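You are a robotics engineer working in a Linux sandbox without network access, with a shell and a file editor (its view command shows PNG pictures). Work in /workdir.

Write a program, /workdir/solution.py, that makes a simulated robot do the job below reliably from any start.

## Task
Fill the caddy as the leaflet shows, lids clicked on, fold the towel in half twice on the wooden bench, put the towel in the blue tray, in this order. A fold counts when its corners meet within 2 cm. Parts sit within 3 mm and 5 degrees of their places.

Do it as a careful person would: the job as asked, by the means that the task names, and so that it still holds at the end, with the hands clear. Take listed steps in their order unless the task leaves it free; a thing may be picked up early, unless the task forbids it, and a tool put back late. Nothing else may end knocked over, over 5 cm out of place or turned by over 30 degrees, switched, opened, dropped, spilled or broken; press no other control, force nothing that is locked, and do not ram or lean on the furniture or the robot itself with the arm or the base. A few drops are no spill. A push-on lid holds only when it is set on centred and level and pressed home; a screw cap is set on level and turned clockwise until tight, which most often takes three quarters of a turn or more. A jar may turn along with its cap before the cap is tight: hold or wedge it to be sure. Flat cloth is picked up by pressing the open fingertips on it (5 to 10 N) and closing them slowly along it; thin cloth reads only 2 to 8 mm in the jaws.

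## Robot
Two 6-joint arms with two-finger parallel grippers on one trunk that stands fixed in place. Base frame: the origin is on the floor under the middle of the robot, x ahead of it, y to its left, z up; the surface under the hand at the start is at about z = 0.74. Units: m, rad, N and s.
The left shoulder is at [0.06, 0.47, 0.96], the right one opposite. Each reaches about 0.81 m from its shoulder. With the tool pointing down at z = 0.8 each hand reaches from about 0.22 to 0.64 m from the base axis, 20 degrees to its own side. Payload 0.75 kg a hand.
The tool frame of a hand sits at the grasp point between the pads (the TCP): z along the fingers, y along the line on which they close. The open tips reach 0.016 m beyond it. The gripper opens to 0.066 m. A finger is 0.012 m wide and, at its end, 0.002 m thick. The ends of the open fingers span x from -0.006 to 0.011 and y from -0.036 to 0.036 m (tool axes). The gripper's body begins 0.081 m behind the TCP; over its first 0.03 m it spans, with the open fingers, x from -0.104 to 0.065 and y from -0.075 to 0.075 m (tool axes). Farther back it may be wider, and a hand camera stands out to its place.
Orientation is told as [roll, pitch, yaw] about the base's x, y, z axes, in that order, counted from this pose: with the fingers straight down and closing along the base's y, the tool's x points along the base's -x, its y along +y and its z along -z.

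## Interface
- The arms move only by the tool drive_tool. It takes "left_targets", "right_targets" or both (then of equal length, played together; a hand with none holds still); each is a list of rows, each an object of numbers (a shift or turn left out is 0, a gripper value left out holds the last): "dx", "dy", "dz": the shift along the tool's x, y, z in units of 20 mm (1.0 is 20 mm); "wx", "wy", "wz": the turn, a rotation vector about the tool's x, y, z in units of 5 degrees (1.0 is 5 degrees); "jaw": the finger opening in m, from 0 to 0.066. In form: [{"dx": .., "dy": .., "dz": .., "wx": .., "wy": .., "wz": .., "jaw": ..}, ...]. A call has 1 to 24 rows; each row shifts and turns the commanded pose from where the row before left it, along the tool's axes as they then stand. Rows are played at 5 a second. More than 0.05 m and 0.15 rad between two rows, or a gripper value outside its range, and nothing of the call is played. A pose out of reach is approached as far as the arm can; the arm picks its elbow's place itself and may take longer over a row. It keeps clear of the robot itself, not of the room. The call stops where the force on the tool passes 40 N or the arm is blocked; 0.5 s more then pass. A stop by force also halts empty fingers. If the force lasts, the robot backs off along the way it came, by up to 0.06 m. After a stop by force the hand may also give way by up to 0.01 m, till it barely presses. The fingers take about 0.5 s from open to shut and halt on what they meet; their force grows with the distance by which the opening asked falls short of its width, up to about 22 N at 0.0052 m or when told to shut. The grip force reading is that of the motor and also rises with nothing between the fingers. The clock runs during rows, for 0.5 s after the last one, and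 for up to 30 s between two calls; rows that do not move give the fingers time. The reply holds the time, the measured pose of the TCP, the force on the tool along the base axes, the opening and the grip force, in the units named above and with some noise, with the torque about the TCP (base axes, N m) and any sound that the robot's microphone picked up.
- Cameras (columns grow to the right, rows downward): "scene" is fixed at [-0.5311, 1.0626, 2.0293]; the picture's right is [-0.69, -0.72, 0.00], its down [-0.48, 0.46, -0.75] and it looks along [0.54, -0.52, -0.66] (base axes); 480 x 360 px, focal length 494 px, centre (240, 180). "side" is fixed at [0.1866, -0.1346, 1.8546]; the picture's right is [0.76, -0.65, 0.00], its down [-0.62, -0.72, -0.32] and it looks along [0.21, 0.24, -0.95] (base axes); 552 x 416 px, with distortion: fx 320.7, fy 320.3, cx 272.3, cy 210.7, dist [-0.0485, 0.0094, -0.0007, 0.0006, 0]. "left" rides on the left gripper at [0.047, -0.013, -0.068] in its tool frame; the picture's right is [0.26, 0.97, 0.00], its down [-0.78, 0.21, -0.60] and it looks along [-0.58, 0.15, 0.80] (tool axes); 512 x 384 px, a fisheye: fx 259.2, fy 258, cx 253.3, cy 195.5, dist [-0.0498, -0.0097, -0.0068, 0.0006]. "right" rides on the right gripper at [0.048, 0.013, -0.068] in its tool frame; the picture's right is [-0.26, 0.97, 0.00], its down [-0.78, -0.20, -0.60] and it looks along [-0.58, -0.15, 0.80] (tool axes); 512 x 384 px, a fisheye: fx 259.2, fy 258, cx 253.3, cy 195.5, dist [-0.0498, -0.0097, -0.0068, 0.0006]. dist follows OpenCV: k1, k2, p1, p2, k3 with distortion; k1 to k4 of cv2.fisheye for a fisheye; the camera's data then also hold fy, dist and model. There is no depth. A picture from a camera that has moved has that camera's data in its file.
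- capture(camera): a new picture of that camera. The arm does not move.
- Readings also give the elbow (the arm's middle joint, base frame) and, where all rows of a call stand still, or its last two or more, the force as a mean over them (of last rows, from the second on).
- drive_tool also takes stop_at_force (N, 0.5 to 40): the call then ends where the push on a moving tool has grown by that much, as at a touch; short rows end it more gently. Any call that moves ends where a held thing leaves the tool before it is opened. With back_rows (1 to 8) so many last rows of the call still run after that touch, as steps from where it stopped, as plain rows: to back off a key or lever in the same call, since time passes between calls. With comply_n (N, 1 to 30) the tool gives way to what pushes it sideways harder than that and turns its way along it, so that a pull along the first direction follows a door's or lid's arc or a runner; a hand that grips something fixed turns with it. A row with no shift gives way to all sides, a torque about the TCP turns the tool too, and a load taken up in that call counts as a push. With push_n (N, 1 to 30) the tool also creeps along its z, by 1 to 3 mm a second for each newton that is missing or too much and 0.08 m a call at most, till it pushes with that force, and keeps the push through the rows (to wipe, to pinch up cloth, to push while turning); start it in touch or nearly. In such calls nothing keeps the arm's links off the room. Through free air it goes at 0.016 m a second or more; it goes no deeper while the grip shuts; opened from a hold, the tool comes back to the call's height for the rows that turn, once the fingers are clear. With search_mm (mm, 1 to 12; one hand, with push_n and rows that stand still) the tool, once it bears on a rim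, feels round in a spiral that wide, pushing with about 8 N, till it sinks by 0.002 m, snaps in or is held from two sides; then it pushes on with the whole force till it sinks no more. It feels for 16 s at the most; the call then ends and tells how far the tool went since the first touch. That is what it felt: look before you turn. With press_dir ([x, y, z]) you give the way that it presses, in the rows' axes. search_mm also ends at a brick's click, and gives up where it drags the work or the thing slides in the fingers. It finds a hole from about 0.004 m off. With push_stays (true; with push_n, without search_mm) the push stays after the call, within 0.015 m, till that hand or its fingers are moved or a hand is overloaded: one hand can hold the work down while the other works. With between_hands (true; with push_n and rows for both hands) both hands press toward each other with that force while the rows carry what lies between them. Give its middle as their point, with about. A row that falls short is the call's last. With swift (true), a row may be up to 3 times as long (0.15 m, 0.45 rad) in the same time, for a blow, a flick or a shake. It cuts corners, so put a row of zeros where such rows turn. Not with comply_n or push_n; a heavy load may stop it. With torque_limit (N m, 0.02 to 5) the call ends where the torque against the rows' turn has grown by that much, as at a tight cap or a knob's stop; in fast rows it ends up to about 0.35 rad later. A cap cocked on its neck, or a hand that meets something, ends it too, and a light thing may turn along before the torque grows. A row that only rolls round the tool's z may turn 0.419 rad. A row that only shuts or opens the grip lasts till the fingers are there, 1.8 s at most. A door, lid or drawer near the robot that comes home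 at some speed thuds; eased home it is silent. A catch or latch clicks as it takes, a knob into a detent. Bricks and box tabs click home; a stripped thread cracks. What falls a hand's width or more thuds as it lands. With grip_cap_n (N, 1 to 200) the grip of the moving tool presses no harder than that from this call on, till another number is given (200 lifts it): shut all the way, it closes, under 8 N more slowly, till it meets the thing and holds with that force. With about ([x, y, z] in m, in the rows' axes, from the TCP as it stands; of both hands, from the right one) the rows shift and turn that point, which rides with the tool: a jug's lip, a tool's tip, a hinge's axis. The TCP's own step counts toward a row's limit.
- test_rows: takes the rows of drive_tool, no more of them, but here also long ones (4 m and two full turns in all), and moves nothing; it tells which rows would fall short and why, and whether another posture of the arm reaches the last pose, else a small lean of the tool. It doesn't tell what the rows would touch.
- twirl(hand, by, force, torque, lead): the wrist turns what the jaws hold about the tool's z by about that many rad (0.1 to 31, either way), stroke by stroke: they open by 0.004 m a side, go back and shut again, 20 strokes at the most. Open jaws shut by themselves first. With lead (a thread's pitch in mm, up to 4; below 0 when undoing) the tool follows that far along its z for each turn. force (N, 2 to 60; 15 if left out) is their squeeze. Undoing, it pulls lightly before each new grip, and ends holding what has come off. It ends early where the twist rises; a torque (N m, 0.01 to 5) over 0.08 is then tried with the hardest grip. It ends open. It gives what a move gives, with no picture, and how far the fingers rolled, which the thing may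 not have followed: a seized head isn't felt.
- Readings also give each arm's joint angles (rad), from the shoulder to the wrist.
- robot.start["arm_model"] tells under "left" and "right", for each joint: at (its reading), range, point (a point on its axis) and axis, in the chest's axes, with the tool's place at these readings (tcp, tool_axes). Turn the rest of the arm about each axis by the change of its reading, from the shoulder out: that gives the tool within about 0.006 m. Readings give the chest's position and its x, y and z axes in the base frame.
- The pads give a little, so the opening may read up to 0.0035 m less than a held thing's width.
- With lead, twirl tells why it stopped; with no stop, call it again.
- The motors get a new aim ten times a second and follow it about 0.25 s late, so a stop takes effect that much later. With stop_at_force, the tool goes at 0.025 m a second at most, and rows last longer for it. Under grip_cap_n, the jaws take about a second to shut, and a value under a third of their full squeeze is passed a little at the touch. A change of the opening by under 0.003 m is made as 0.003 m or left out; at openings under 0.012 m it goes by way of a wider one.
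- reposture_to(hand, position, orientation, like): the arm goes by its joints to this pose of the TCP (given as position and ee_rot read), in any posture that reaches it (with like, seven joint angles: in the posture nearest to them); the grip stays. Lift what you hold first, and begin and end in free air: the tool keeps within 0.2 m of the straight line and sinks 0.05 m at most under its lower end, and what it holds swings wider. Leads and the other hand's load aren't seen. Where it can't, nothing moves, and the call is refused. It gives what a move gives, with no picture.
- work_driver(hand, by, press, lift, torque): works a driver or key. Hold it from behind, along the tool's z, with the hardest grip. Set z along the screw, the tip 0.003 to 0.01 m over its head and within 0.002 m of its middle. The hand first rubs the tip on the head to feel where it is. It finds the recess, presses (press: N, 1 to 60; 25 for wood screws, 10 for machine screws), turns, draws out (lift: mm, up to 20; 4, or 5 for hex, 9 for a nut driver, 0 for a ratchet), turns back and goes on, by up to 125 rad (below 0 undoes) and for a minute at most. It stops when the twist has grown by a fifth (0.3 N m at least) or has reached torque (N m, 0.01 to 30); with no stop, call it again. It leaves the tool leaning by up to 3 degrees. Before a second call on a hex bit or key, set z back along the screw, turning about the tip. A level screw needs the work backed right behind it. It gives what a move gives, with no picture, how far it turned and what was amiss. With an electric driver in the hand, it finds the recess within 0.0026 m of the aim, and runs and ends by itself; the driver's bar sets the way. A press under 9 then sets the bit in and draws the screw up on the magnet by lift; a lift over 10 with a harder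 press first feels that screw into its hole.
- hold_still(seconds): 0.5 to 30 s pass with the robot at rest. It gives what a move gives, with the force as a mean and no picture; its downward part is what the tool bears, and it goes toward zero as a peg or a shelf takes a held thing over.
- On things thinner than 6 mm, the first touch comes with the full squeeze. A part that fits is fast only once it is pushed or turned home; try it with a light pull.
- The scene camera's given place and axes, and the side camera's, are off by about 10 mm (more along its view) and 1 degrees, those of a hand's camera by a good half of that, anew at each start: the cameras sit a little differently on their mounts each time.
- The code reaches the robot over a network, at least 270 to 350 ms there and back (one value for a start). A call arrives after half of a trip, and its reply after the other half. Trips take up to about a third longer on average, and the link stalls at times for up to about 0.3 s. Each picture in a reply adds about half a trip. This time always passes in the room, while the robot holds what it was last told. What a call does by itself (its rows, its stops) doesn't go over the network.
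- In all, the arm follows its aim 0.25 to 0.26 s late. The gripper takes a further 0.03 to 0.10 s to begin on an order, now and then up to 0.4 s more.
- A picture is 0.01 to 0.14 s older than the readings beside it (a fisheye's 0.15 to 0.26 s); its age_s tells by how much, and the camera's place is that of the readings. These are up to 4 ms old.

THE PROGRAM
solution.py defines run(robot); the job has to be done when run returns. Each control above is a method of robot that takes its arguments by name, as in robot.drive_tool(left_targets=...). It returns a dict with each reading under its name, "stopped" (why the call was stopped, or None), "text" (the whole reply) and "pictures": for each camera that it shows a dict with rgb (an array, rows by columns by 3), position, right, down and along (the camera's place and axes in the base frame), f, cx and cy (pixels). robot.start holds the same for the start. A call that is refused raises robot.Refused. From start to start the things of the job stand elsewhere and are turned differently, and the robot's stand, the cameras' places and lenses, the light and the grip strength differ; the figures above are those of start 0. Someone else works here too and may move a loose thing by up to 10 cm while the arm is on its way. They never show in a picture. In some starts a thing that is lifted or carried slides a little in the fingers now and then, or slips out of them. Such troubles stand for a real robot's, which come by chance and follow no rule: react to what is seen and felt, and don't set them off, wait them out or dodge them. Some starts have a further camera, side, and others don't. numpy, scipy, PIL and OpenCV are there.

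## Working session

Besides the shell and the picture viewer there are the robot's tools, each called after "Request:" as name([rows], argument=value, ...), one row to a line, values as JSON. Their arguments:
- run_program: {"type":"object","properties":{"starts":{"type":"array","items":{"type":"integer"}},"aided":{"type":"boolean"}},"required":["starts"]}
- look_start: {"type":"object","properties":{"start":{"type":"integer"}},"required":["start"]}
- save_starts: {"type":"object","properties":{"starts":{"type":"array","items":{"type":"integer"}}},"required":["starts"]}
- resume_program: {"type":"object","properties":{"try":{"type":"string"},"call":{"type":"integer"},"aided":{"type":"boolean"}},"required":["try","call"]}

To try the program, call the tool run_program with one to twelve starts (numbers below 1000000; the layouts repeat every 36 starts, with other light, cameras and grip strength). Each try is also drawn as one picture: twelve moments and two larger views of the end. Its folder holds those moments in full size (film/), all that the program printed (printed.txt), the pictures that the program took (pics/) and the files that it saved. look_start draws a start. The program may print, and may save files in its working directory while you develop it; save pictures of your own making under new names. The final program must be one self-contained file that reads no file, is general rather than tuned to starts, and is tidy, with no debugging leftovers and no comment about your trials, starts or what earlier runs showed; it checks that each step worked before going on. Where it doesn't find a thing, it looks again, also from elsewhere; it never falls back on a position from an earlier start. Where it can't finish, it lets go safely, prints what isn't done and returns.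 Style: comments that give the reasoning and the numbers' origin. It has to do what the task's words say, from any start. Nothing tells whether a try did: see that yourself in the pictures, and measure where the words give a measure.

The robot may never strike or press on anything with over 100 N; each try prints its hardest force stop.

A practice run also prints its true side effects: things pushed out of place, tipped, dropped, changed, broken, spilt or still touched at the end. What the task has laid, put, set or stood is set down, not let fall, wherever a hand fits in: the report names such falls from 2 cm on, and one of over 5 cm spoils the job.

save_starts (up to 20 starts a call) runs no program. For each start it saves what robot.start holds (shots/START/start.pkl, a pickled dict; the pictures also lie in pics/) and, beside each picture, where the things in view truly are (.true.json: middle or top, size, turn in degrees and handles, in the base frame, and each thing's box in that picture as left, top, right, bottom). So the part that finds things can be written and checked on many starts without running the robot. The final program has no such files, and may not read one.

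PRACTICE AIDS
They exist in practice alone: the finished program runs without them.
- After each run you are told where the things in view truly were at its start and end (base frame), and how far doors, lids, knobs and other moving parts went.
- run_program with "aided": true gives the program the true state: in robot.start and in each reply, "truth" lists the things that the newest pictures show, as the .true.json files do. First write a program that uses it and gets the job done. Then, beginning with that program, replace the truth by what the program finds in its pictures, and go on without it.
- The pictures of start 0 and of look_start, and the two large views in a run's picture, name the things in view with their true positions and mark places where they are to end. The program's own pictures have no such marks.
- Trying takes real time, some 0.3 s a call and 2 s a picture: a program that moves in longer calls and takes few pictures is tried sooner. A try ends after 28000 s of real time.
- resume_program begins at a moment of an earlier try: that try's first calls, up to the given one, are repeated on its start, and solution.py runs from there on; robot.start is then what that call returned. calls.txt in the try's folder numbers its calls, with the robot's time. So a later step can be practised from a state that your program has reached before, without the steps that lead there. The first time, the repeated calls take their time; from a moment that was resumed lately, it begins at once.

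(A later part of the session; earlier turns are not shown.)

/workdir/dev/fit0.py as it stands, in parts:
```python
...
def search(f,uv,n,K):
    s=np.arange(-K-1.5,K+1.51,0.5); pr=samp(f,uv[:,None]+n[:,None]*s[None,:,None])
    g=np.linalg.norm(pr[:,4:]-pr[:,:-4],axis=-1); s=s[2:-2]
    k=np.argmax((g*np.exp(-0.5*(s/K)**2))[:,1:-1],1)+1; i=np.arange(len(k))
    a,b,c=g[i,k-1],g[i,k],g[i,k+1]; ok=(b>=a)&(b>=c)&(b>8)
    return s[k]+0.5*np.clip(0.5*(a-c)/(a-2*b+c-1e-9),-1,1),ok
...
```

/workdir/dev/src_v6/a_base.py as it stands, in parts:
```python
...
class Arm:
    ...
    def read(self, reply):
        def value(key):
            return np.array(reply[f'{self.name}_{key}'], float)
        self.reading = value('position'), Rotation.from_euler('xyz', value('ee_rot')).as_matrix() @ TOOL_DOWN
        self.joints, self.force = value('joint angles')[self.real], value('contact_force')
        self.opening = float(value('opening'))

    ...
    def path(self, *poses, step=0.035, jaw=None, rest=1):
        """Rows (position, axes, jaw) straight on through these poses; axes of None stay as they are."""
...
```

```bash
cd /workdir && cat dev/pk.py; python dev/pk.py 076; python dev/pk.py 075; cat runs/076_start242/out.txt | cut -c1-220
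```

```text
import sys,re,glob,numpy as np
# peel summary: static corner drift, corner relative to the tips, result
f=lambda v:','.join(str(int(round(x))) for x in v)
for d in sorted(glob.glob(f'/workdir/runs/{sys.argv[1]}*'),key=lambda d:int(re.search(r'start(\d+)',d)[1])):
    C={};T={};top={};o=d.split('start')[-1]; ex=''
    for l in open(d+'/out.txt'):
        m=re.match(r'\[(\d+)\] (.*) corners (\[\[.*\]\]) top (\S+)',l)
        if m: C[m[2]]=np.array(eval(m[3])); top[m[2]]=float(m[4])*1000-740
        m=re.match(r'tip (.*?) (\[.*?\])',l)
        if m: T[m[1]]=np.array(eval(m[2]))
        if re.search('VAR',l): o+=' '+l.strip()[4:]
        if re.search('STOP|out of reach',l): ex+=' !'+l.strip()[:60]
        if 'four jaw' in l: ex+=' j%.1f'%(1000*float(l.split()[2]))
    st=lambda t:C[t][2:,:2].mean(0); mv=lambda t:C[t][:2].mean(0)
    if 'fold 1' in C: c=C['fold 1']; o+=f" f1 {f((c[1]-c[0])[:2])} {f((c[2]-c[3])[:2])}"
    tags=[t for t in('p5','p6','p7','fold 2') if t in C]
    if 'drawn' in C: o+=f" st {f(st('drawn'))} "+' '.join(f(st(t)-st('drawn')) for t in tags)
    o+=' len '+' '.join('%.0f'%np.linalg.norm(mv(t)-T[t]) for t in T if t in C)
    for t in('p4','p5'):
        if t in C: o+=f" |{t} {f(mv(t)[:2]-st(t))}"
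    for t in('fold 2','in tray'):
        if t in C: c=C[t]; o+=f" |{t} "+' '.join(f((c[i]-c[3])[:2]) for i in range(3))+f" S={max(np.linalg.norm(a-b) for a in c for b in c):.0f} top {top[t]:.0f}"
    print(o+ex[:150])
    if len(sys.argv)>2: print('    ',' | '.join(re.sub(r'\s+',' ',l[5:].strip()) for l in open(d+'/out.txt') if l.startswith('seen')))
235 1 f1 12,6 7,5 st 438,98 0,0 0,0 0,0 0,0 len  |p4 64,-53 |p5 36,-24 |fold 2 7,1 7,-2 6,4 S=12 top 44 |in tray 7,2 8,-1 6,1 S=12 top 48 j3.3
236 0 f1 10,5 1,6 st 466,95 0,0 -2,0 -1,0 -1,0 len  |p4 64,-88 |p5 37,-42 |fold 2 6,-1 6,-2 -1,7 S=12 top 31 |in tray 4,-8 3,-8 -1,6 S=16 top 59 j3.0
237 1 f1 13,6 1,6 st 464,96 0,0 0,1 0,0 0,0 len  |p4 50,-52 |p5 22,-18 |fold 2 1,0 1,3 1,8 S=11 top 28 |in tray 6,-13 5,-9 -1,0 S=18 top 47 j6.1
238 0 f1 12,5 3,5 st 513,40 0,0 0,0 0,0 -2,0 len  |p4 68,-96 |p5 43,-46 |fold 2 6,4 6,4 3,5 S=9 top 37 |in tray 5,6 5,6 2,5 S=10 top 48 j2.2
239 1 f1 14,18 -2,6 st 457,92 0,0 -1,0 -1,0 0,0 len  |p4 52,-64 |p5 26,-22 |fold 2 -2,16 -1,3 -3,14 S=16 top 43 |in tray -10,7 -4,-1 -6,0 S=29 top 50 j1.5
240 0 f1 13,7 1,7 st 461,90 -1,0 -1,0 -1,0 -1,0 len  |p4 46,-36 |p5 16,-8 |fold 2 0,6 -1,6 0,7 S=9 top 28 |in tray -1,-6 -2,-5 1,0 S=7 top 49 j3.0
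241 1 f1 12,5 3,6 st 459,89 0,0 0,0 0,0 0,0 len  |p4 61,-64 |p5 34,-22 |fold 2 1,6 -2,8 3,6 S=9 top 44 |in tray -2,8 -4,10 1,6 S=11 top 48 j2.6
242 0 f1 37,0 2,7 st 466,79 -2,-1 -2,-1 -2,-1 -2,-1 len  |p4 54,-52 |p5 30,-20 |fold 2 -4,5 0,13 2,6 S=15 top 41 |in tray 0,2 3,9 2,6 S=12 top 44 ![22] STOPPED stopped in row 10 (right hand): the held thing  j3.5
243 1 f1 17,7 1,8 st 456,44 -1,0 -1,0 -1,0 -1,0 len  |p4 55,-63 |p5 27,-26 |fold 2 3,5 -1,6 1,7 S=8 top 30 |in tray -3,3 -6,4 -1,8 S=9 top 57 j3.3
244 0 f1 14,6 1,7 st 510,40 -1,0 -1,0 -1,0 -1,0 len  |p4 52,-47 |p5 24,-14 |fold 2 4,0 2,3 1,7 S=8 top 33 |in tray 9,-11 5,-7 1,0 S=18 top 50 j4.0
245 1 f1 13,7 0,7 st 514,39 0,-1 0,-1 0,-1 0,-1 len  |p4 58,-67 |p5 32,-28 |fold 2 0,6 1,7 -1,8 S=9 top 28 |in tray 0,-10 -3,-3 -3,0 S=13 top 60 j2.3
246 0 f1 12,5 -1,6 st 462,92 -1,0 -1,0 -1,0 -1,0 len  |p4 48,-40 |p5 16,-11 |fold 2 -3,6 -1,0 -1,5 S=9 top 34 |in tray 1,-9 -2,-7 -2,0 S=13 top 52 j2.8
223 1 f1 10,5 8,4 st 495,50 0,0 -2,1 -2,1 -3,2 len  |p4 55,-61 |p5 24,-22 |fold 2 8,2 8,-4 6,5 S=9 top 27 |in tray 14,-4 8,-2 7,-1 S=15 top 42 j2.2
224 0 f1 9,5 1,6 st 462,-8 0,0 0,0 0,0 0,0 len  |p4 54,-55 |p5 28,-21 |fold 2 2,5 -1,8 0,7 S=9 top 36 |in tray -4,-4 -6,-3 1,-1 S=8 top 58 j2.9
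225 1 f1 12,6 3,5 st 470,92 0,0 0,0 0,0 0,0 len  |p4 46,-100 |p5 26,-67 |fold 2 12,-4 -4,-46 2,5 S=53 top 30 |in tray 15,-4 12,-33 2,0 S=35 top 60 j3.9
226 0 f1 11,5 2,7 st 464,85 0,0 -1,0 0,0 0,0 len  |p4 50,-72 |p5 28,-24 |fold 2 1,10 -2,6 3,6 S=12 top 34 |in tray -2,10 -5,10 0,7 S=12 top 52 j3.0
227 1 f1 20,10 -1,11 st 466,79 -1,0 -2,0 -2,0 -1,0 len  |p4 50,-33 |p5 26,-7 |fold 2 -4,19 -5,16 -1,11 S=21 top 34 |in tray -1,4 -9,9 -4,9 S=17 top 52 j3.5
228 0 f1 14,6 2,6 st 461,89 0,0 0,1 0,0 0,0 len  |p4 52,-54 |p5 25,-22 |fold 2 2,2 0,7 2,7 S=8 top 43 |in tray 3,-4 -6,-1 -1,-1 S=15 top 57 j1.6
229 1 f1 11,6 3,6 st 468,44 0,0 0,0 0,0 0,0 len  |p4 66,-80 |p5 44,-49 |fold 2 18,-14 22,-28 2,5 S=39 top 29 |in tray 26,-25 25,-28 1,4 S=40 top 52 j4.2
230 0 f1 14,6 -1,6 st 514,43 0,0 0,0 0,0 0,0 len  |p4 52,-73 |p5 34,-46 |fold 2 2,5 6,-2 -1,7 S=12 top 39 |in tray 2,-3 5,-6 -1,4 S=12 top 54 j3.0
231 1 f1 10,7 2,9 st 474,88 -1,0 -2,0 -2,0 -2,0 len  |p4 51,-74 |p5 30,-39 |fold 2 2,11 6,-7 2,10 S=19 top 29 |in tray 2,-2 7,-5 -2,10 S=18 top 59 j3.1
232 0 f1 22,10 -1,10 st 511,38 -1,0 -1,0 -1,0 -1,0 len  |p4 46,-48 |p5 23,-19 |fold 2 -4,14 -3,15 0,11 S=17 top 35 |in tray -1,13 -4,14 -2,10 S=16 top 51 ![22] STOPPED stopped in row 10 (right hand): the held thing  j3.1
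233 1 f1 11,7 -2,7 st 504,37 0,0 0,0 0,0 0,0 len  |p4 53,-74 |p5 32,-32 |fold 2 -2,11 2,-6 -2,7 S=17 top 34 |in tray -6,11 4,-2 -3,5 S=20 top 47 j3.4
234 0 f1 13,6 0,6 st 514,43 0,0 -1,0 0,0 0,0 len  |p4 37,-118 |p5 22,-56 |fold 2 1,-18 10,-13 1,7 S=26 top 41 |in tray 10,-26 12,-12 -2,6 S=36 top 61 j3.4
VAR 0
[10] start corners [[286, -179, 741], [604, -183, 741], [611, 279, 741], [294, 282, 743]] top 0.743 open 1.0 d01 318 d23 317 d03 461 d12 462 
[22] STOPPED stopped in row 10 (right hand): the held thing left the tool; the commanded pose is now the measured one
pinched [0.0022, 0.0022]
[29] fold 1 corners [[427, -187, 741], [464, -187, 741], [473, 274, 742], [471, 267, 741]] top 0.77 open 0.51 d01 37 d23 7 d03 456 d12 461 
[36] drawn corners [[347, -308, 746], [355, -299, 746], [467, 82, 742], [464, 76, 741]] top 0.87 open 0.42 d01 12 d23 6 d03 401 d12 397 
seen static [6. 1.] bearing -5.2
[45] p4 corners [[516, 22, 745], [522, 31, 744], [466, 81, 742], [463, 75, 741]] top 0.8 open 0.32 d01 10 d23 6 d03 75 d12 75 
seen (array([ 8., -0.]), array([9., 9.])) [ 0. -3.]
[48] p5 corners [[492, 53, 746], [497, 62, 742], [465, 81, 742], [463, 75, 741]] top 0.786 open 0.29 d01 11 d23 6 d03 36 d12 37 
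seen (array([7., 0.]), array([4., 5.])) [-3. -9.]
[51] p6 corners [[458, 79, 751], [462, 88, 748], [465, 81, 742], [463, 75, 741]] top 0.783 open 0.27 d01 10 d23 6 d03 11 d12 9 
[51] t=101.0  r p=[0.3208 0.0513 0.7821] e=[-1.4 -0.7 -0.3] eR=[ 0.  -0.2 -0.1] F=[-1.6 -8.6  1.2] jaw=0.002
[53] p7 corners [[459, 79, 751], [463, 88, 748], [465, 81, 742], [463, 75, 741]] top 0.781 open 0.26 d01 10 d23 6 d03 11 d12 9 
[53] t=103.2  r p=[0.3239 0.0531 0.7703] e=[1.7 1.1 0.9] eR=[-0.  -0.   0.3] F=[-4.  -9.5  3.1] jaw=0.002
seen outer [-2.  2.] True
[62] fold 2 corners [[459, 80, 752], [463, 88, 748], [465, 81, 742], [463, 75, 741]] top 0.781 open 0.27 d01 9 d23 6 d03 12 d12 9 
scoop room 0.066 30 -0.004499999999999983
[69] t=130.0 touch r p=[ 0.3542 -0.1211  0.7644] e=[1.8 0.4 1.3] eR=[ 0.2  0.  -0.4] F=[2.4 1.5 1.1] jaw=0.0359
[71] t=134.2 shut r p=[ 0.3562 -0.1099  0.7589] e=[2.  0.1 4.8] eR=[ 0.7  0.2 -1. ] F=[-3.8 -5.4  9.7] jaw=0.0059
pinched [0.0035]
four jaw 0.0035
[75] across corners [[454, -219, 759], [456, -212, 755], [456, -215, 747], [455, -220, 746]] top 0.799 open 0.25 d01 8 d23 5 d03 13 d12 8 
[81] in tray corners [[454, -220, 756], [457, -213, 753], [456, -216, 747], [454, -222, 746]] top 0.784 open 0.24 d01 8 d23 6 d03 10 d12 6 
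in tray 0.8116304347826087 0.005089058524173028
DONE True 153.8
```

```bash
cd /workdir && cat > dev/f1s.py <<'E'
import sys,re,glob,numpy as np,os,collections
R=collections.defaultdict(list)
for d in sorted(glob.glob('/workdir/runs/*')):
    if int(d.split('/')[-1][:3])<int(sys.argv[1]) or not os.path.exists(d+'/out.txt'): continue
    s=int(re.search(r'start(\d+)',d)[1]); t=open(d+'/out.txt').read(); m=re.search(r'\] fold 1 corners (\[\[.*?\]\])',t)
    if m:
        C=np.array(eval(m[1])); a,b=C[1]-C[0],C[2]-C[3]; R[s%36].append(f"{s}:{a[0]},{a[1]}/{b[0]}"+('*' if 'held thing' in t[:m.start()] else ''))
for k in sorted(R): print(k,*R[k][:9])
E
python dev/f1s.py 55
```

```text
0 144:10,9/-2 180:12,7/0 216:12,7/0
1 145:21,10/2 181:11,7/1 217:13,5/2
2 146:13,7/2 182:14,7/1 218:12,7/1
3 147:12,7/1 183:10,5/1 219:13,6/2
4 148:14,6/0 184:15,7/0
5 149:19,7/0 185:22,2/0* 221:22,10/3
6 150:11,6/1 186:21,7/2 222:11,6/1
7 151:19,10/1 187:20,7/0 223:10,5/8
8 152:13,7/-1 224:9,5/1
9 153:11,4/2 189:12,5/3 225:12,6/3
10 154:13,7/0 190:11,6/0 226:11,5/2
11 155:15,8/0 227:20,10/-1
12 156:14,6/2 192:14,6/2 228:14,6/2
13 157:11,6/3 193:10,7/1 229:11,6/3
14 158:13,7/-2 230:14,6/-1
15 159:14,7/5 195:13,6/1 231:10,7/2
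16 160:12,7/-1 196:13,7/0 232:22,10/-1*
17 161:11,7/2 233:11,7/-2
18 162:11,5/0 198:-7,5/0 234:13,6/0
19 163:11,6/1 199:13,7/3 235:12,6/7
20 164:24,11/1 200:11,6/1 236:10,5/1
21 165:13,7/1 201:14,7/2 237:13,6/1
22 166:15,6/2 202:12,5/7 238:12,5/3
23 167:13,17/-4 203:12,8/-3 239:14,18/-2 1031:16,10/-1 1067:13,16/-6 1103:15,16/-5 1139:17,9/-2 887:16,8/-2 923:16,8/-2
24 168:13,7/-1 204:12,6/0 240:13,7/1
25 169:12,7/0 205:13,1/24 241:12,5/3
26 170:12,5/0 206:12,5/1 242:37,0/2*
27 171:19,6/1 207:17,6/3 243:17,7/1
28 172:14,5/-1 208:13,6/-1 244:14,6/1
29 173:15,7/-1 209:13,8/-1 245:13,7/0
30 138:10,5/1 174:10,5/0 210:10,5/2 246:12,5/-1
31 139:12,6/1 175:11,7/1 211:10,5/9
32 140:12,6/0 176:-6,6/-1 212:22,9/-1
33 141:12,8/-1 177:15,9/1 213:15,8/1
34 142:12,6/-1 178:12,6/1 214:11,6/-1
35 143:13,6/1 179:14,7/2 215:13,6/1
```

```bash
cd /workdir && cat src/a_base.py
```

```text
import copy
import functools
import math

import cv2
import numpy as np
from scipy.optimize import least_squares
from scipy.spatial.transform import Rotation

DEG = math.pi / 180
UP = np.array([0.0, 0.0, 1.0])
BENCH_Z = 0.74
OPEN = 0.066    # widest opening of the jaws
TIP = 0.016     # the fingertips reach this far beyond the TCP
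TOOL_DOWN = np.diag([-1.0, 1.0, -1.0])
SIDE = {'left': 1, 'right': -1}


class Trouble(Exception):
    """A step cannot be finished; the text says why."""


# ---------------------------------------------------------------- geometry

def turn(vector):
    return cv2.Rodrigues(np.array(vector, float))[0]


def turns(vectors):
    return Rotation.from_rotvec(vectors).as_matrix()


def turn_of(matrix):
    return Rotation.from_matrix(matrix).as_rotvec()


def about_z(angle):
    return turn(UP * angle)


def along(angle):
    return np.array([math.cos(angle), math.sin(angle), 0.0])


def angle_of(vector):
    return math.atan2(vector[1], vector[0])


def wrap(angle, period=2 * math.pi):
    return (angle + period / 2) % period - period / 2


def unit(vector):
    return vector / (np.linalg.norm(vector, axis=-1, keepdims=True) + 1e-12)


def either(found, expected):
    return expected if found is None else found


def at_height(point, z):
    return np.array([point[0], point[1], z])


def tool_axes(yaw=0.0, lean=0.0, towards=None):
    """Fingers down and turned by yaw, then leaned so that they point towards that bearing."""
    towards = yaw if towards is None else towards
    return turn(np.cross(along(towards), UP) * lean) @ about_z(yaw) @ TOOL_DOWN


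def between(first, last, count, jaw):
    """So many rows (position, axes, jaw) that lead evenly from one pose to the other."""
    twist = turn_of(last[1] @ first[1].T)
    return [(first[0] + (last[0] - first[0]) * t, turn(twist * t) @ first[1], jaw)
            for t in np.arange(1, count + 1) / count]


class Camera:
    """A hand camera (OpenCV's fisheye model) at a place."""

    def __init__(self, lens, position, axes):
        self.lens, self.position, self.axes = lens, position, axes
        self.focal = np.array([lens['f'], lens['fy']])
        self.centre = np.array([lens['cx'], lens['cy']])

    def moved(self, shift=0.0, twist=(0.0, 0.0, 0.0)):
        return Camera(self.lens, self.position + shift, turn(twist) @ self.axes)

    def _stretch(self, angle):
        square, k = np.minimum(angle, 1.35) ** 2, self.lens['dist']   # the series fails past 1.35 rad
        return 1 + square * (k[0] + square * (k[1] + square * (k[2] + square * k[3])))

    def project(self, points):
        local = (points - self.position) @ self.axes
        radius = np.hypot(local[..., 0], local[..., 1]) + 1e-12
        angle = np.arctan2(radius, local[..., 2])
        return local[..., :2] * (angle * self._stretch(angle) / radius)[..., None] * self.focal + self.centre

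    def rays(self, pixels):
        flat = (np.asarray(pixels, float) - self.centre) / self.focal
        angle = radius = np.linalg.norm(flat, axis=-1, keepdims=True) + 1e-12
        for _ in range(10):
            angle = radius / self._stretch(angle)
        return np.concatenate([flat * np.sin(angle) / radius, np.cos(angle)], -1) @ self.axes.T

    def on_plane(self, pixels, z=BENCH_Z):
        rays = self.rays(pixels)
        return self.position + rays * (z - self.position[2]) / np.minimum(rays[..., 2:], -1e-3)


def sample(image, pixels, border=cv2.BORDER_REPLICATE):
    """The image's values at these pixel places (any array of them), interpolated."""
    flat = np.asarray(pixels, np.float32).reshape(-1, 2)
    count = len(flat)
    rows = np.resize(flat, (count // 1000 + 1, 1000, 2))    # remap takes under 32767 a side
    values = cv2.remap(image, rows, None, cv2.INTER_LINEAR, borderMode=border)
    return values.reshape(-1, *image.shape[2:])[:count].reshape(pixels.shape[:-1] + image.shape[2:])


def fill_hull(mask, pixels, value=1):
    corners = np.round(np.clip(pixels, -3000, 3000) * 8).astype(np.int32).reshape(-1, 2)
    cv2.fillConvexPoly(mask, cv2.convexHull(corners), value, shift=3)


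def grow(mask, pixels):
    """The mask widened by so many pixels, or narrowed if the number is negative."""
    disc = cv2.getStructuringElement(cv2.MORPH_ELLIPSE, (2 * abs(pixels) + 1,) * 2)
    return (cv2.dilate if pixels > 0 else cv2.erode)(mask.astype(np.uint8), disc) > 0


# ---------------------------------------------------------------- the gripper as its own camera sees it

def finger_edges():
    """Points and directions along the outline of the open fingers' ends, and each one's side."""
    corners = np.array([[[8.61, 1, 16], [14.67, 14.03, -14]],       # mm, tool axes, from the pad's face;
                        [[8.61, 0, 16], [-1.31, 0, 16]],            # measured in the hand cameras' pictures
                        [[-1.31, 0, 16], [-11.78, 2.75, -14]]]) / 1000 + [0, OPEN / 2, 0]
    steps = np.linspace(0.15, 0.85, 9)[:, None]
    points = np.vstack([a + (b - a) * steps for a, b in corners])
    ways = np.repeat(unit(corners[:, 1] - corners[:, 0]) * [[-1], [1], [1]], len(steps), 0)
    mirror = [1, -1, 1]
    return np.vstack([points * mirror, points]), np.vstack([ways * mirror, ways]), np.repeat([-1, 1], len(points))


def find_mount(picture, side):
    """The camera's true place on the gripper (tool axes), from the black fingers' outline."""
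    axes = np.array([[0.256 * side, 0.967, 0], [-0.776, 0.205 * side, -0.596], [-0.576, 0.153 * side, 0.803]]).T
    told = Camera(picture, np.array([0.0475, -0.0126 * side, -0.0685]), Rotation.from_matrix(axes).as_matrix())
    light = cv2.GaussianBlur(picture['rgb'].astype(np.float32), (0, 0), 0.7).max(-1)
    points, ways, sides = finger_edges()

    def outline(x):
        camera = told.moved(x[:3], x[3:])
        pixels = camera.project(points)
        tangent = unit(camera.project(points + ways * 1e-3) - pixels)
        return pixels, tangent[:, ::-1] * [-1, 1] * sides[:, None]

    # Mounts are off by 5 mm or so, which is many pixels at this range: search a grid first.
    grid = np.mgrid[-20:21:2, -20:21:2, -24:25:3].reshape(3, -1).T / 1000
    normals = outline(np.zeros(6))[1][::2]
    pixels = told.project(points[::2] - grid[:, None])
    soft = np.log(cv2.GaussianBlur(light, (0, 0), 1.5) + 15)
    contrast = sample(soft, pixels + 4 * normals) - sample(soft, pixels - 4 * normals)
    x = np.r_[grid[np.argmax(contrast.sum(1))], 0, 0, 0]
    for span in (8, 4, 2):
        pixels, normals = outline(x)
        steps = np.arange(-span - 1.5, span + 1.51, 0.25)
        profile = sample(light, pixels[:, None] + normals[:, None] * steps[:, None])
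        rise = (profile[:, 6:] - profile[:, :-6]) / (profile[:, :-6] + 60) ** 0.3
        found = pixels + normals * steps[3:-3][np.argmax(rise, 1), None]
        x = least_squares(lambda x: np.r_[((outline(x)[0] - found) * normals).sum(1), x[:3] * 43, x[3:] * 250],
                          x, loss='soft_l1', x_scale=1e-3).x
    return told.moved(x[:3], x[3:])


# Sections through a finger from its tip back: z, x from and to, y from and to (mm, from the pad's face).
FINGER = np.array([[16, -1.5, 8.7, 0, 1.5], [-14, -12, 14.8, 2, 14.2], [-42, -21, 25, 5, 29], [-70, -30, 27, 8, 40]])


def finger_sections(opening):
    """Corners of the sections of both fingers (finger, section, corner, xyz) in tool axes."""
    one = np.array([[[x, y + opening * 500, z] for x in (x0, x1) for y in (y0, y1)] for z, x0, x1, y0, y1 in FINGER])
    return np.array([one, one * [1, -1, 1]]) / 1000


def hidden_pixels(mount, opening, shape):
    """Where a hand camera sees its own fingers, or nothing as the lens's circle ends."""
    mask = np.zeros(shape, np.uint8)
    for finger in finger_sections(opening):
        for a, b in zip(finger, finger[1:]):
            for t in (0, 0.25, 0.5, 0.75):
                fill_hull(mask, mount.project(np.vstack([a + (b - a) * t, a + (b - a) * (t + 0.25)])))
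    rows, columns = np.indices(shape)
    return (mask > 0) | (np.hypot(columns - mount.centre[0], rows - mount.centre[1]) > 0.96 * mount.focal[0])


# ---------------------------------------------------------------- the arms

# Friction holds a joint until its command is this far ahead (measured by stepping to and fro).
PLAY = np.array([0.27, 0.40, 0.30, 0.08, 0.06, 0.22]) * DEG
SHOULDER_PLAY = 1.25 * DEG      # for each metre of reach, as the shoulder's friction grows with its load
STIFFNESS = np.array([250, 250, 227, 100, 70, 70])    # N m per rad, measured by pressing on the bench
LOWEST_ELBOW = np.array([0.302, 0.047])     # out and up from the shoulder at that joint's end (from the arm's model)
FOREARM = 0.30
SPARE_REACH = 0.018     # kept for droop and control


def camera_place(picture):
    axes = np.array([picture['right'], picture['down'], picture['along']]).T
    return np.array(picture['position']), Rotation.from_matrix(axes).as_matrix()


def step_between(first, second):
    """The shift and the turn from one pose to the other, in the axes of the first."""
    return first[1].T @ (second[0] - first[0]), turn_of(first[1].T @ second[1])


def as_row(shift, twist):
    return dict(zip(('dx', 'dy', 'dz', 'wx', 'wy', 'wz'), map(float, (*(shift / 0.02), *(twist / (5 * DEG))))))


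class Arm:
    """One arm: its kinematics, its last readings and what is known about their error."""

    def __init__(self, robot, name):
        start = robot.start
        self.robot, self.name, self.side = robot, name, SIDE[name]
        self.shoulder = np.array([0.06, 0.47 * self.side, 0.96])
        model = start['arm_model'][name]
        self.real = [i for i, axis in enumerate(model['axis']) if np.linalg.norm(axis) > 0.5]   # one is a dummy
        self.joint_axes, self.joint_points, self.zero, self.limits = (
            np.array(model[key], float)[self.real] for key in ('axis', 'point', 'at', 'range'))
        chest = np.array(start['chest position'])
        self.joint_points += chest
        self.tool = np.array(model['tcp']) + chest, Rotation.from_matrix(np.array(model['tool_axes']).T).as_matrix()
        self.hand_length = np.linalg.norm(np.cross(self.tool[0] - self.joint_points[4], self.joint_axes[4]))
        self.mount = find_mount(start['pictures'][name], self.side)
        self.wrist_error = np.zeros(3)
        self.wood = None
        self.read(start)
        position, axes = camera_place(start['pictures'][name])
        self.from_camera = axes.T @ (self.reading[0] - position), axes.T @ self.reading[1]
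        self.jaw, self.droop = OPEN, np.zeros(6)
        self.halt()
        self.command = self.reading[0], TOOL_DOWN    # the hands start out told to point straight down

    def read(self, reply):
        def value(key):
            return np.array(reply[f'{self.name}_{key}'], float)
        self.reading = value('position'), Rotation.from_euler('xyz', value('ee_rot')).as_matrix() @ TOOL_DOWN
        self.joints, self.force = value('joint angles')[self.real], value('contact_force')
        self.opening = float(value('opening'))

    def read_camera(self, picture):
        """A picture tells the newest pose; the arm creeps on for a moment after a move."""
        position, axes = camera_place(picture)
        self.reading = position + axes @ self.from_camera[0], axes @ self.from_camera[1]

    def forward(self, joints):
        """The tool's position, axes and Jacobian at these joint angles."""
        axes, shift, spins, pivots = np.eye(3), np.zeros(3), [], []
        for axis, point, angle in zip(self.joint_axes, self.joint_points, joints - self.zero):
            spins.append(axes @ axis)
            pivots.append(axes @ point + shift)
            step = turn(axis * angle)
            shift, axes = shift + axes @ (point - step @ point), axes @ step
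        position = axes @ self.tool[0] + shift
        return position, axes @ self.tool[1], np.vstack([np.cross(spins, position - pivots).T, np.array(spins).T])

    def inverse(self, position, axes, joints):
        """Joint angles near the given ones for this pose, and whether they reach it."""
        for _ in range(30):
            here, facing, jacobian = self.forward(joints)
            error = np.r_[position - here, turn_of(axes @ facing.T)]
            if np.abs(error).max() < 2e-5:
                return joints, True
            step = np.linalg.solve(jacobian.T @ jacobian + 1e-5 * np.eye(6), jacobian.T @ error)
            joints = joints + step / max(1.0, np.abs(step).max() / 0.4)
        return joints, False

    def wrist_axes(self, joints):
        return self.forward(joints)[2][3:, 3:].T

    def skew(self, joints):
        """The turn from the read to the true tool axes. It acts like offsets of the three wrist joints."""
        first, second, third = map(turn, self.wrist_axes(joints) * self.wrist_error[:, None])
        return first @ second @ third

    @property
    def position(self):
        return self.reading[0]

    @property
    def axes(self):
        return self.skew(self.joints) @ self.reading[1]

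    def solve(self, position, axes, joints):
        """The joint readings at which the tool truly has this pose, and whether the arm gets there."""
        for _ in range(2):
            joints, reached = self.inverse(position, self.skew(joints).T @ axes, joints)
        return joints, reached

    def spare_reach(self, position, axes):
        """How much farther out the wrist could go than it is in this true pose."""
        skew = about_z(angle_of(position - self.shoulder) - angle_of(self.position - self.shoulder))
        skew = skew @ self.skew(self.joints) @ skew.T
        wrist = position - skew.T @ axes[:, 2] * self.hand_length - self.shoulder
        wrist = np.array([math.hypot(*wrist[:2]), wrist[2]])
        if angle_of(wrist) > angle_of(LOWEST_ELBOW):
            return np.linalg.norm(LOWEST_ELBOW) + FOREARM - np.linalg.norm(wrist)
        return FOREARM - np.linalg.norm(wrist - LOWEST_ELBOW) if wrist[0] > LOWEST_ELBOW[0] else FOREARM

    def leaned(self, position, axes, way=None):
        """These axes, with the fingers leaned along that way (or outward) just enough to reach the position."""
        way = unit((position - self.shoulder) * [1, 1, 0]) if way is None else way
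        for lean in np.arange(0, 60 * DEG, DEG):
            leaning = turn(np.cross(way, UP) * lean) @ axes
            if self.spare_reach(position, leaning) >= SPARE_REACH:
                break
        return leaning

    def row(self, position, axes, jaw, push=0.0):
        """The drive_tool row to this true pose, pressing down with so many newtons.

        The command leads each joint by its friction, its droop and what it gives under the push.
        """
        joints, _ = self.solve(position, axes, self.aim)
        play = np.maximum(PLAY, np.eye(6)[1] * SHOULDER_PLAY * math.hypot(*(position - self.shoulder)[:2]))
        self.lead = np.clip(self.lead + 20 * (joints - self.aim), -play, play)
        jacobian = self.forward(joints)[2]
        extra = jacobian @ (self.lead + self.droop - push * jacobian[2] / STIFFNESS)
        steps = step_between(self.command, (position + extra[:3], turn(extra[3:]) @ self.skew(joints).T @ axes))
        # A row may step 0.05 m and 0.15 rad; what is left over goes into the next one.
        shift, twist = (step / max(1.0, np.linalg.norm(step) / most) for step, most in zip(steps, (0.049, 0.147)))
        self.command = self.command[0] + self.command[1] @ shift, self.command[1] @ turn(twist)
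        self.aim, self.goal, self.jaw = joints, (position, axes), jaw
        return {**as_row(shift, twist), 'jaw': float(jaw)}

    def meets_body(self, joints):
        """Whether the robot keeps the hand out of this posture, or out of a press from it, to spare its own body."""
        position, axes, _ = self.forward(joints)
        if position[0] > 0.30:
            return False
        poses = [self.command, (np.array([0.36, position[1], 0.95]), axes), (position - [0.009, 0, 0.01], axes)]
        rows = [as_row(*step_between(*pair)) for pair in zip(poses, poses[1:])]
        return "robot's body" in self.robot.test_rows(**{f'{self.name}_targets': rows})['text']

    def learn_droop(self):
        """In free air, whatever the joints miss their aim by is droop, unless the robot has cut a command short."""
        joints, _ = self.inverse(*self.reading, self.joints)
        missed = self.droop + self.aim - joints
        self.droop, self.aim = np.clip(missed, -3 * DEG, 3 * DEG), joints
        if (missed != self.droop).any():
            extra = self.forward(joints)[2] @ (self.lead + self.droop)
            self.command = self.reading[0] + extra[:3], turn(extra[3:]) @ self.reading[1]

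    def halt(self):
        """After a stop the robot takes the measured pose as its command."""
        self.command, self.goal, self.lead = self.reading, (self.position, self.axes), np.zeros(6)
        self.aim, _ = self.inverse(*self.reading, self.joints)

    def path(self, *poses, step=0.035, jaw=None, rest=1):
        """Rows (position, axes, jaw) straight on through these poses; axes of None stay as they are."""
        position, axes = self.goal
        rows = []
        for target, facing in poses:
            twist = np.zeros(3) if facing is None else turn_of(facing @ axes.T)
            count = max(1, math.ceil(np.linalg.norm(target - position) / step), math.ceil(np.linalg.norm(twist) / 0.11))
            rows += between((position, axes), (target, turn(twist) @ axes), count, self.jaw if jaw is None else jaw)
            position, axes, _ = rows[-1]
        return rows + rows[-1:] * rest


# ---------------------------------------------------------------- pictures

def wood_colour(colours):
    """The yellowest of the common colours on the bench: the towel, tray and leaflet are all bluer than wood."""
    blues = np.arange(-1.2, 0.4, 0.01)
    shares = np.array([np.mean(np.abs(colours[:, 1] - blue) < 0.05) for blue in blues])
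    first = np.argmax(shares > min(0.12, 0.9 * shares.max()))
    blue = blues[first + np.argmax(shares[first:first + 15])]
    return np.median(colours[np.abs(colours[:, 1] - blue) < 0.08], 0)


class View:
    """A hand camera's picture with the arm's state at that moment.

    Its tint holds log(R/G), log(B/G) and the mean log brightness, all relative to the bench's wood,
    so that they don't depend on the light or on the camera's colour cast.
    """

    def __init__(self, arm, picture):
        self.arm, self.joints, self.reading, self.opening = arm, arm.joints, arm.reading, arm.opening
        self.rgb = picture['rgb']
        self.hidden = hidden_pixels(arm.mount, arm.opening, self.rgb.shape[:2])
        self.place(arm.axes)
        logs = np.log(cv2.GaussianBlur(self.rgb.astype(np.float32), (0, 0), 0.8) + 8)
        colours = np.dstack([logs[..., 0] - logs[..., 1], logs[..., 2] - logs[..., 1], logs.mean(-1)])
        if arm.wood is None:
            bench = self.camera.project(np.mgrid[0.3:0.8:0.005, -0.58:0.6:0.005, BENCH_Z:1].reshape(3, -1).T)
            shown = sample((~self.hidden).astype(np.float32), bench, cv2.BORDER_CONSTANT) > 0.99
            arm.wood = wood_colour(sample(colours, bench[shown]))
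        self.wood = arm.wood
        for width in (1.3, 1.0, 0.7):
            near = colours[(np.abs(colours - self.wood) < np.array([0.09, 0.15, 0.45]) * width).all(-1) & ~self.hidden]
            if len(near) > 3000:
                self.wood = np.median(near, 0)
        self.tint = (colours - self.wood).astype(np.float32)

    def place(self, axes):
        self.axes = axes
        mount = self.arm.mount
        self.camera = Camera(mount.lens, self.reading[0] + axes @ mount.position, axes @ mount.axes)

    def hide(self, points):
        """Leaves out what lies behind the thing that these points span."""
        mask = self.hidden.astype(np.uint8)
        fill_hull(mask, self.camera.project(points))
        self.hidden = mask > 0

    def clear(self):
        """1 where an edge can be measured: away from the fingers and the picture's rim."""
        return np.pad(~grow(self.hidden, 3)[3:-3, 3:-3], 3).astype(np.float32)

    def smooth(self):
        return cv2.GaussianBlur(self.rgb.astype(np.float32), (0, 0), 0.7)

    def contrast(self):
        """The colour gradient's products xx, xy and yy, scaled so that faint edges count nearly as much as hard ones."""
        soft = cv2.GaussianBlur(self.smooth, (0, 0), 1.0)
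        down, right = np.gradient(soft, axis=(0, 1))
        tensor = np.dstack([(a * b).sum(-1) for a, b in ((right, right), (right, down), (down, down))])
        return tensor * self.clear[..., None] / (np.sqrt(tensor[..., :1] + tensor[..., 2:]) + 3) ** 1.3

    def paints(self):
        """For each paint, 1 where it shows and -1 where it doesn't. The limits hold 98 in 100 of its pixels."""
        red, blue, light = np.moveaxis(self.tint, -1, 0)
        warm = (red > 0.14) & (red < 0.55)
        rules = {'red': red > 0.55,
                 'blue': (red < -0.12) & (blue > 0.58),
                 'yellow': (np.abs(red) < 0.14) & (blue < -0.65) & (light > -1.2),
                 'orange': warm & (blue < -0.8) & (light > blue - 0.05),
                 'brown': warm & (blue < -0.25) & (light < np.minimum(blue - 0.05, -0.8)),
                 'white': (red > -0.36) & (red < -0.03) & (blue > 0.12) & (blue < 0.55) & (light > -0.9),
                 'caddy': (red + 0.27 * blue > 0.07) & (red < 0.4) & (np.abs(blue) < 0.5) & (light < 0.05),
                 'hollow': light < cv2.GaussianBlur(light, (0, 0), 14) - 0.1,
                 'wood': self.is_wood()}
        return {paint: np.where(rule, 1.0, -1.0) for paint, rule in rules.items()}

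    def is_wood(self):
        red, blue, light = np.moveaxis(self.tint, -1, 0)
        return (np.abs(red) < 0.085) & (np.abs(blue) < 0.17) & (np.abs(light) < 0.6) & ~self.hidden

    def at(self, points, image):
        """What this image of the view holds where these points show; 0 where they cannot be seen."""
        image = np.where(self.hidden if image.ndim == 2 else self.hidden[..., None], 0, image).astype(np.float32)
        return sample(image, self.camera.project(points), cv2.BORDER_CONSTANT)


# ---------------------------------------------------------------- the robot

class Rig:
    """The robot's controls, in true poses."""

    def __init__(self, robot):
        self.robot = robot
        self.left, self.right = self.arms = [Arm(robot, name) for name in SIDE]
        self.text = ''

    def call(self, control, **arguments):
        reply = getattr(self.robot, control)(**arguments)
        for arm in self.arms:
            arm.read(reply)
        self.text += reply['text']
        return reply

    def play(self, paths, free=True, **options):
        """Plays the arms' paths together. False if the robot stopped short."""
        self.text = ''
        length = max(map(len, paths.values()))
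        for first in range(0, length, 24):
            rows = {f'{arm.name}_targets': [arm.row(*path[min(i, len(path) - 1)])
                                            for i in range(first, min(first + 24, length))]
                    for arm, path in paths.items()}
            if self.call('drive_tool', **rows, **options)['stopped'] or 'out of reach' in self.text:
                for arm in paths:
                    arm.halt()
                return False
        if free:
            for arm in paths:
                arm.learn_droop()
        return True

    def move(self, arm, *poses, step=0.035, jaw=None, rest=1, **options):
        return self.play({arm: arm.path(*poses, step=step, jaw=jaw, rest=rest)}, **options)

    def grip(self, arms, openings):
        """Works the fingers through these openings while the arms stay as they are. False if cut short."""
        self.text = ''
        rows = [{'jaw': float(jaw)} for jaw in openings]
        stopped = self.call('drive_tool', **{f'{arm.name}_targets': rows for arm in arms})['stopped']
        for arm in arms:
            arm.jaw = rows[-1]['jaw']
            if stopped:
                arm.halt()
        return not stopped

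    def look(self, arm):
        picture = self.robot.capture(camera=arm.name)['pictures'][arm.name]
        arm.read_camera(picture)
        return View(arm, picture)
```

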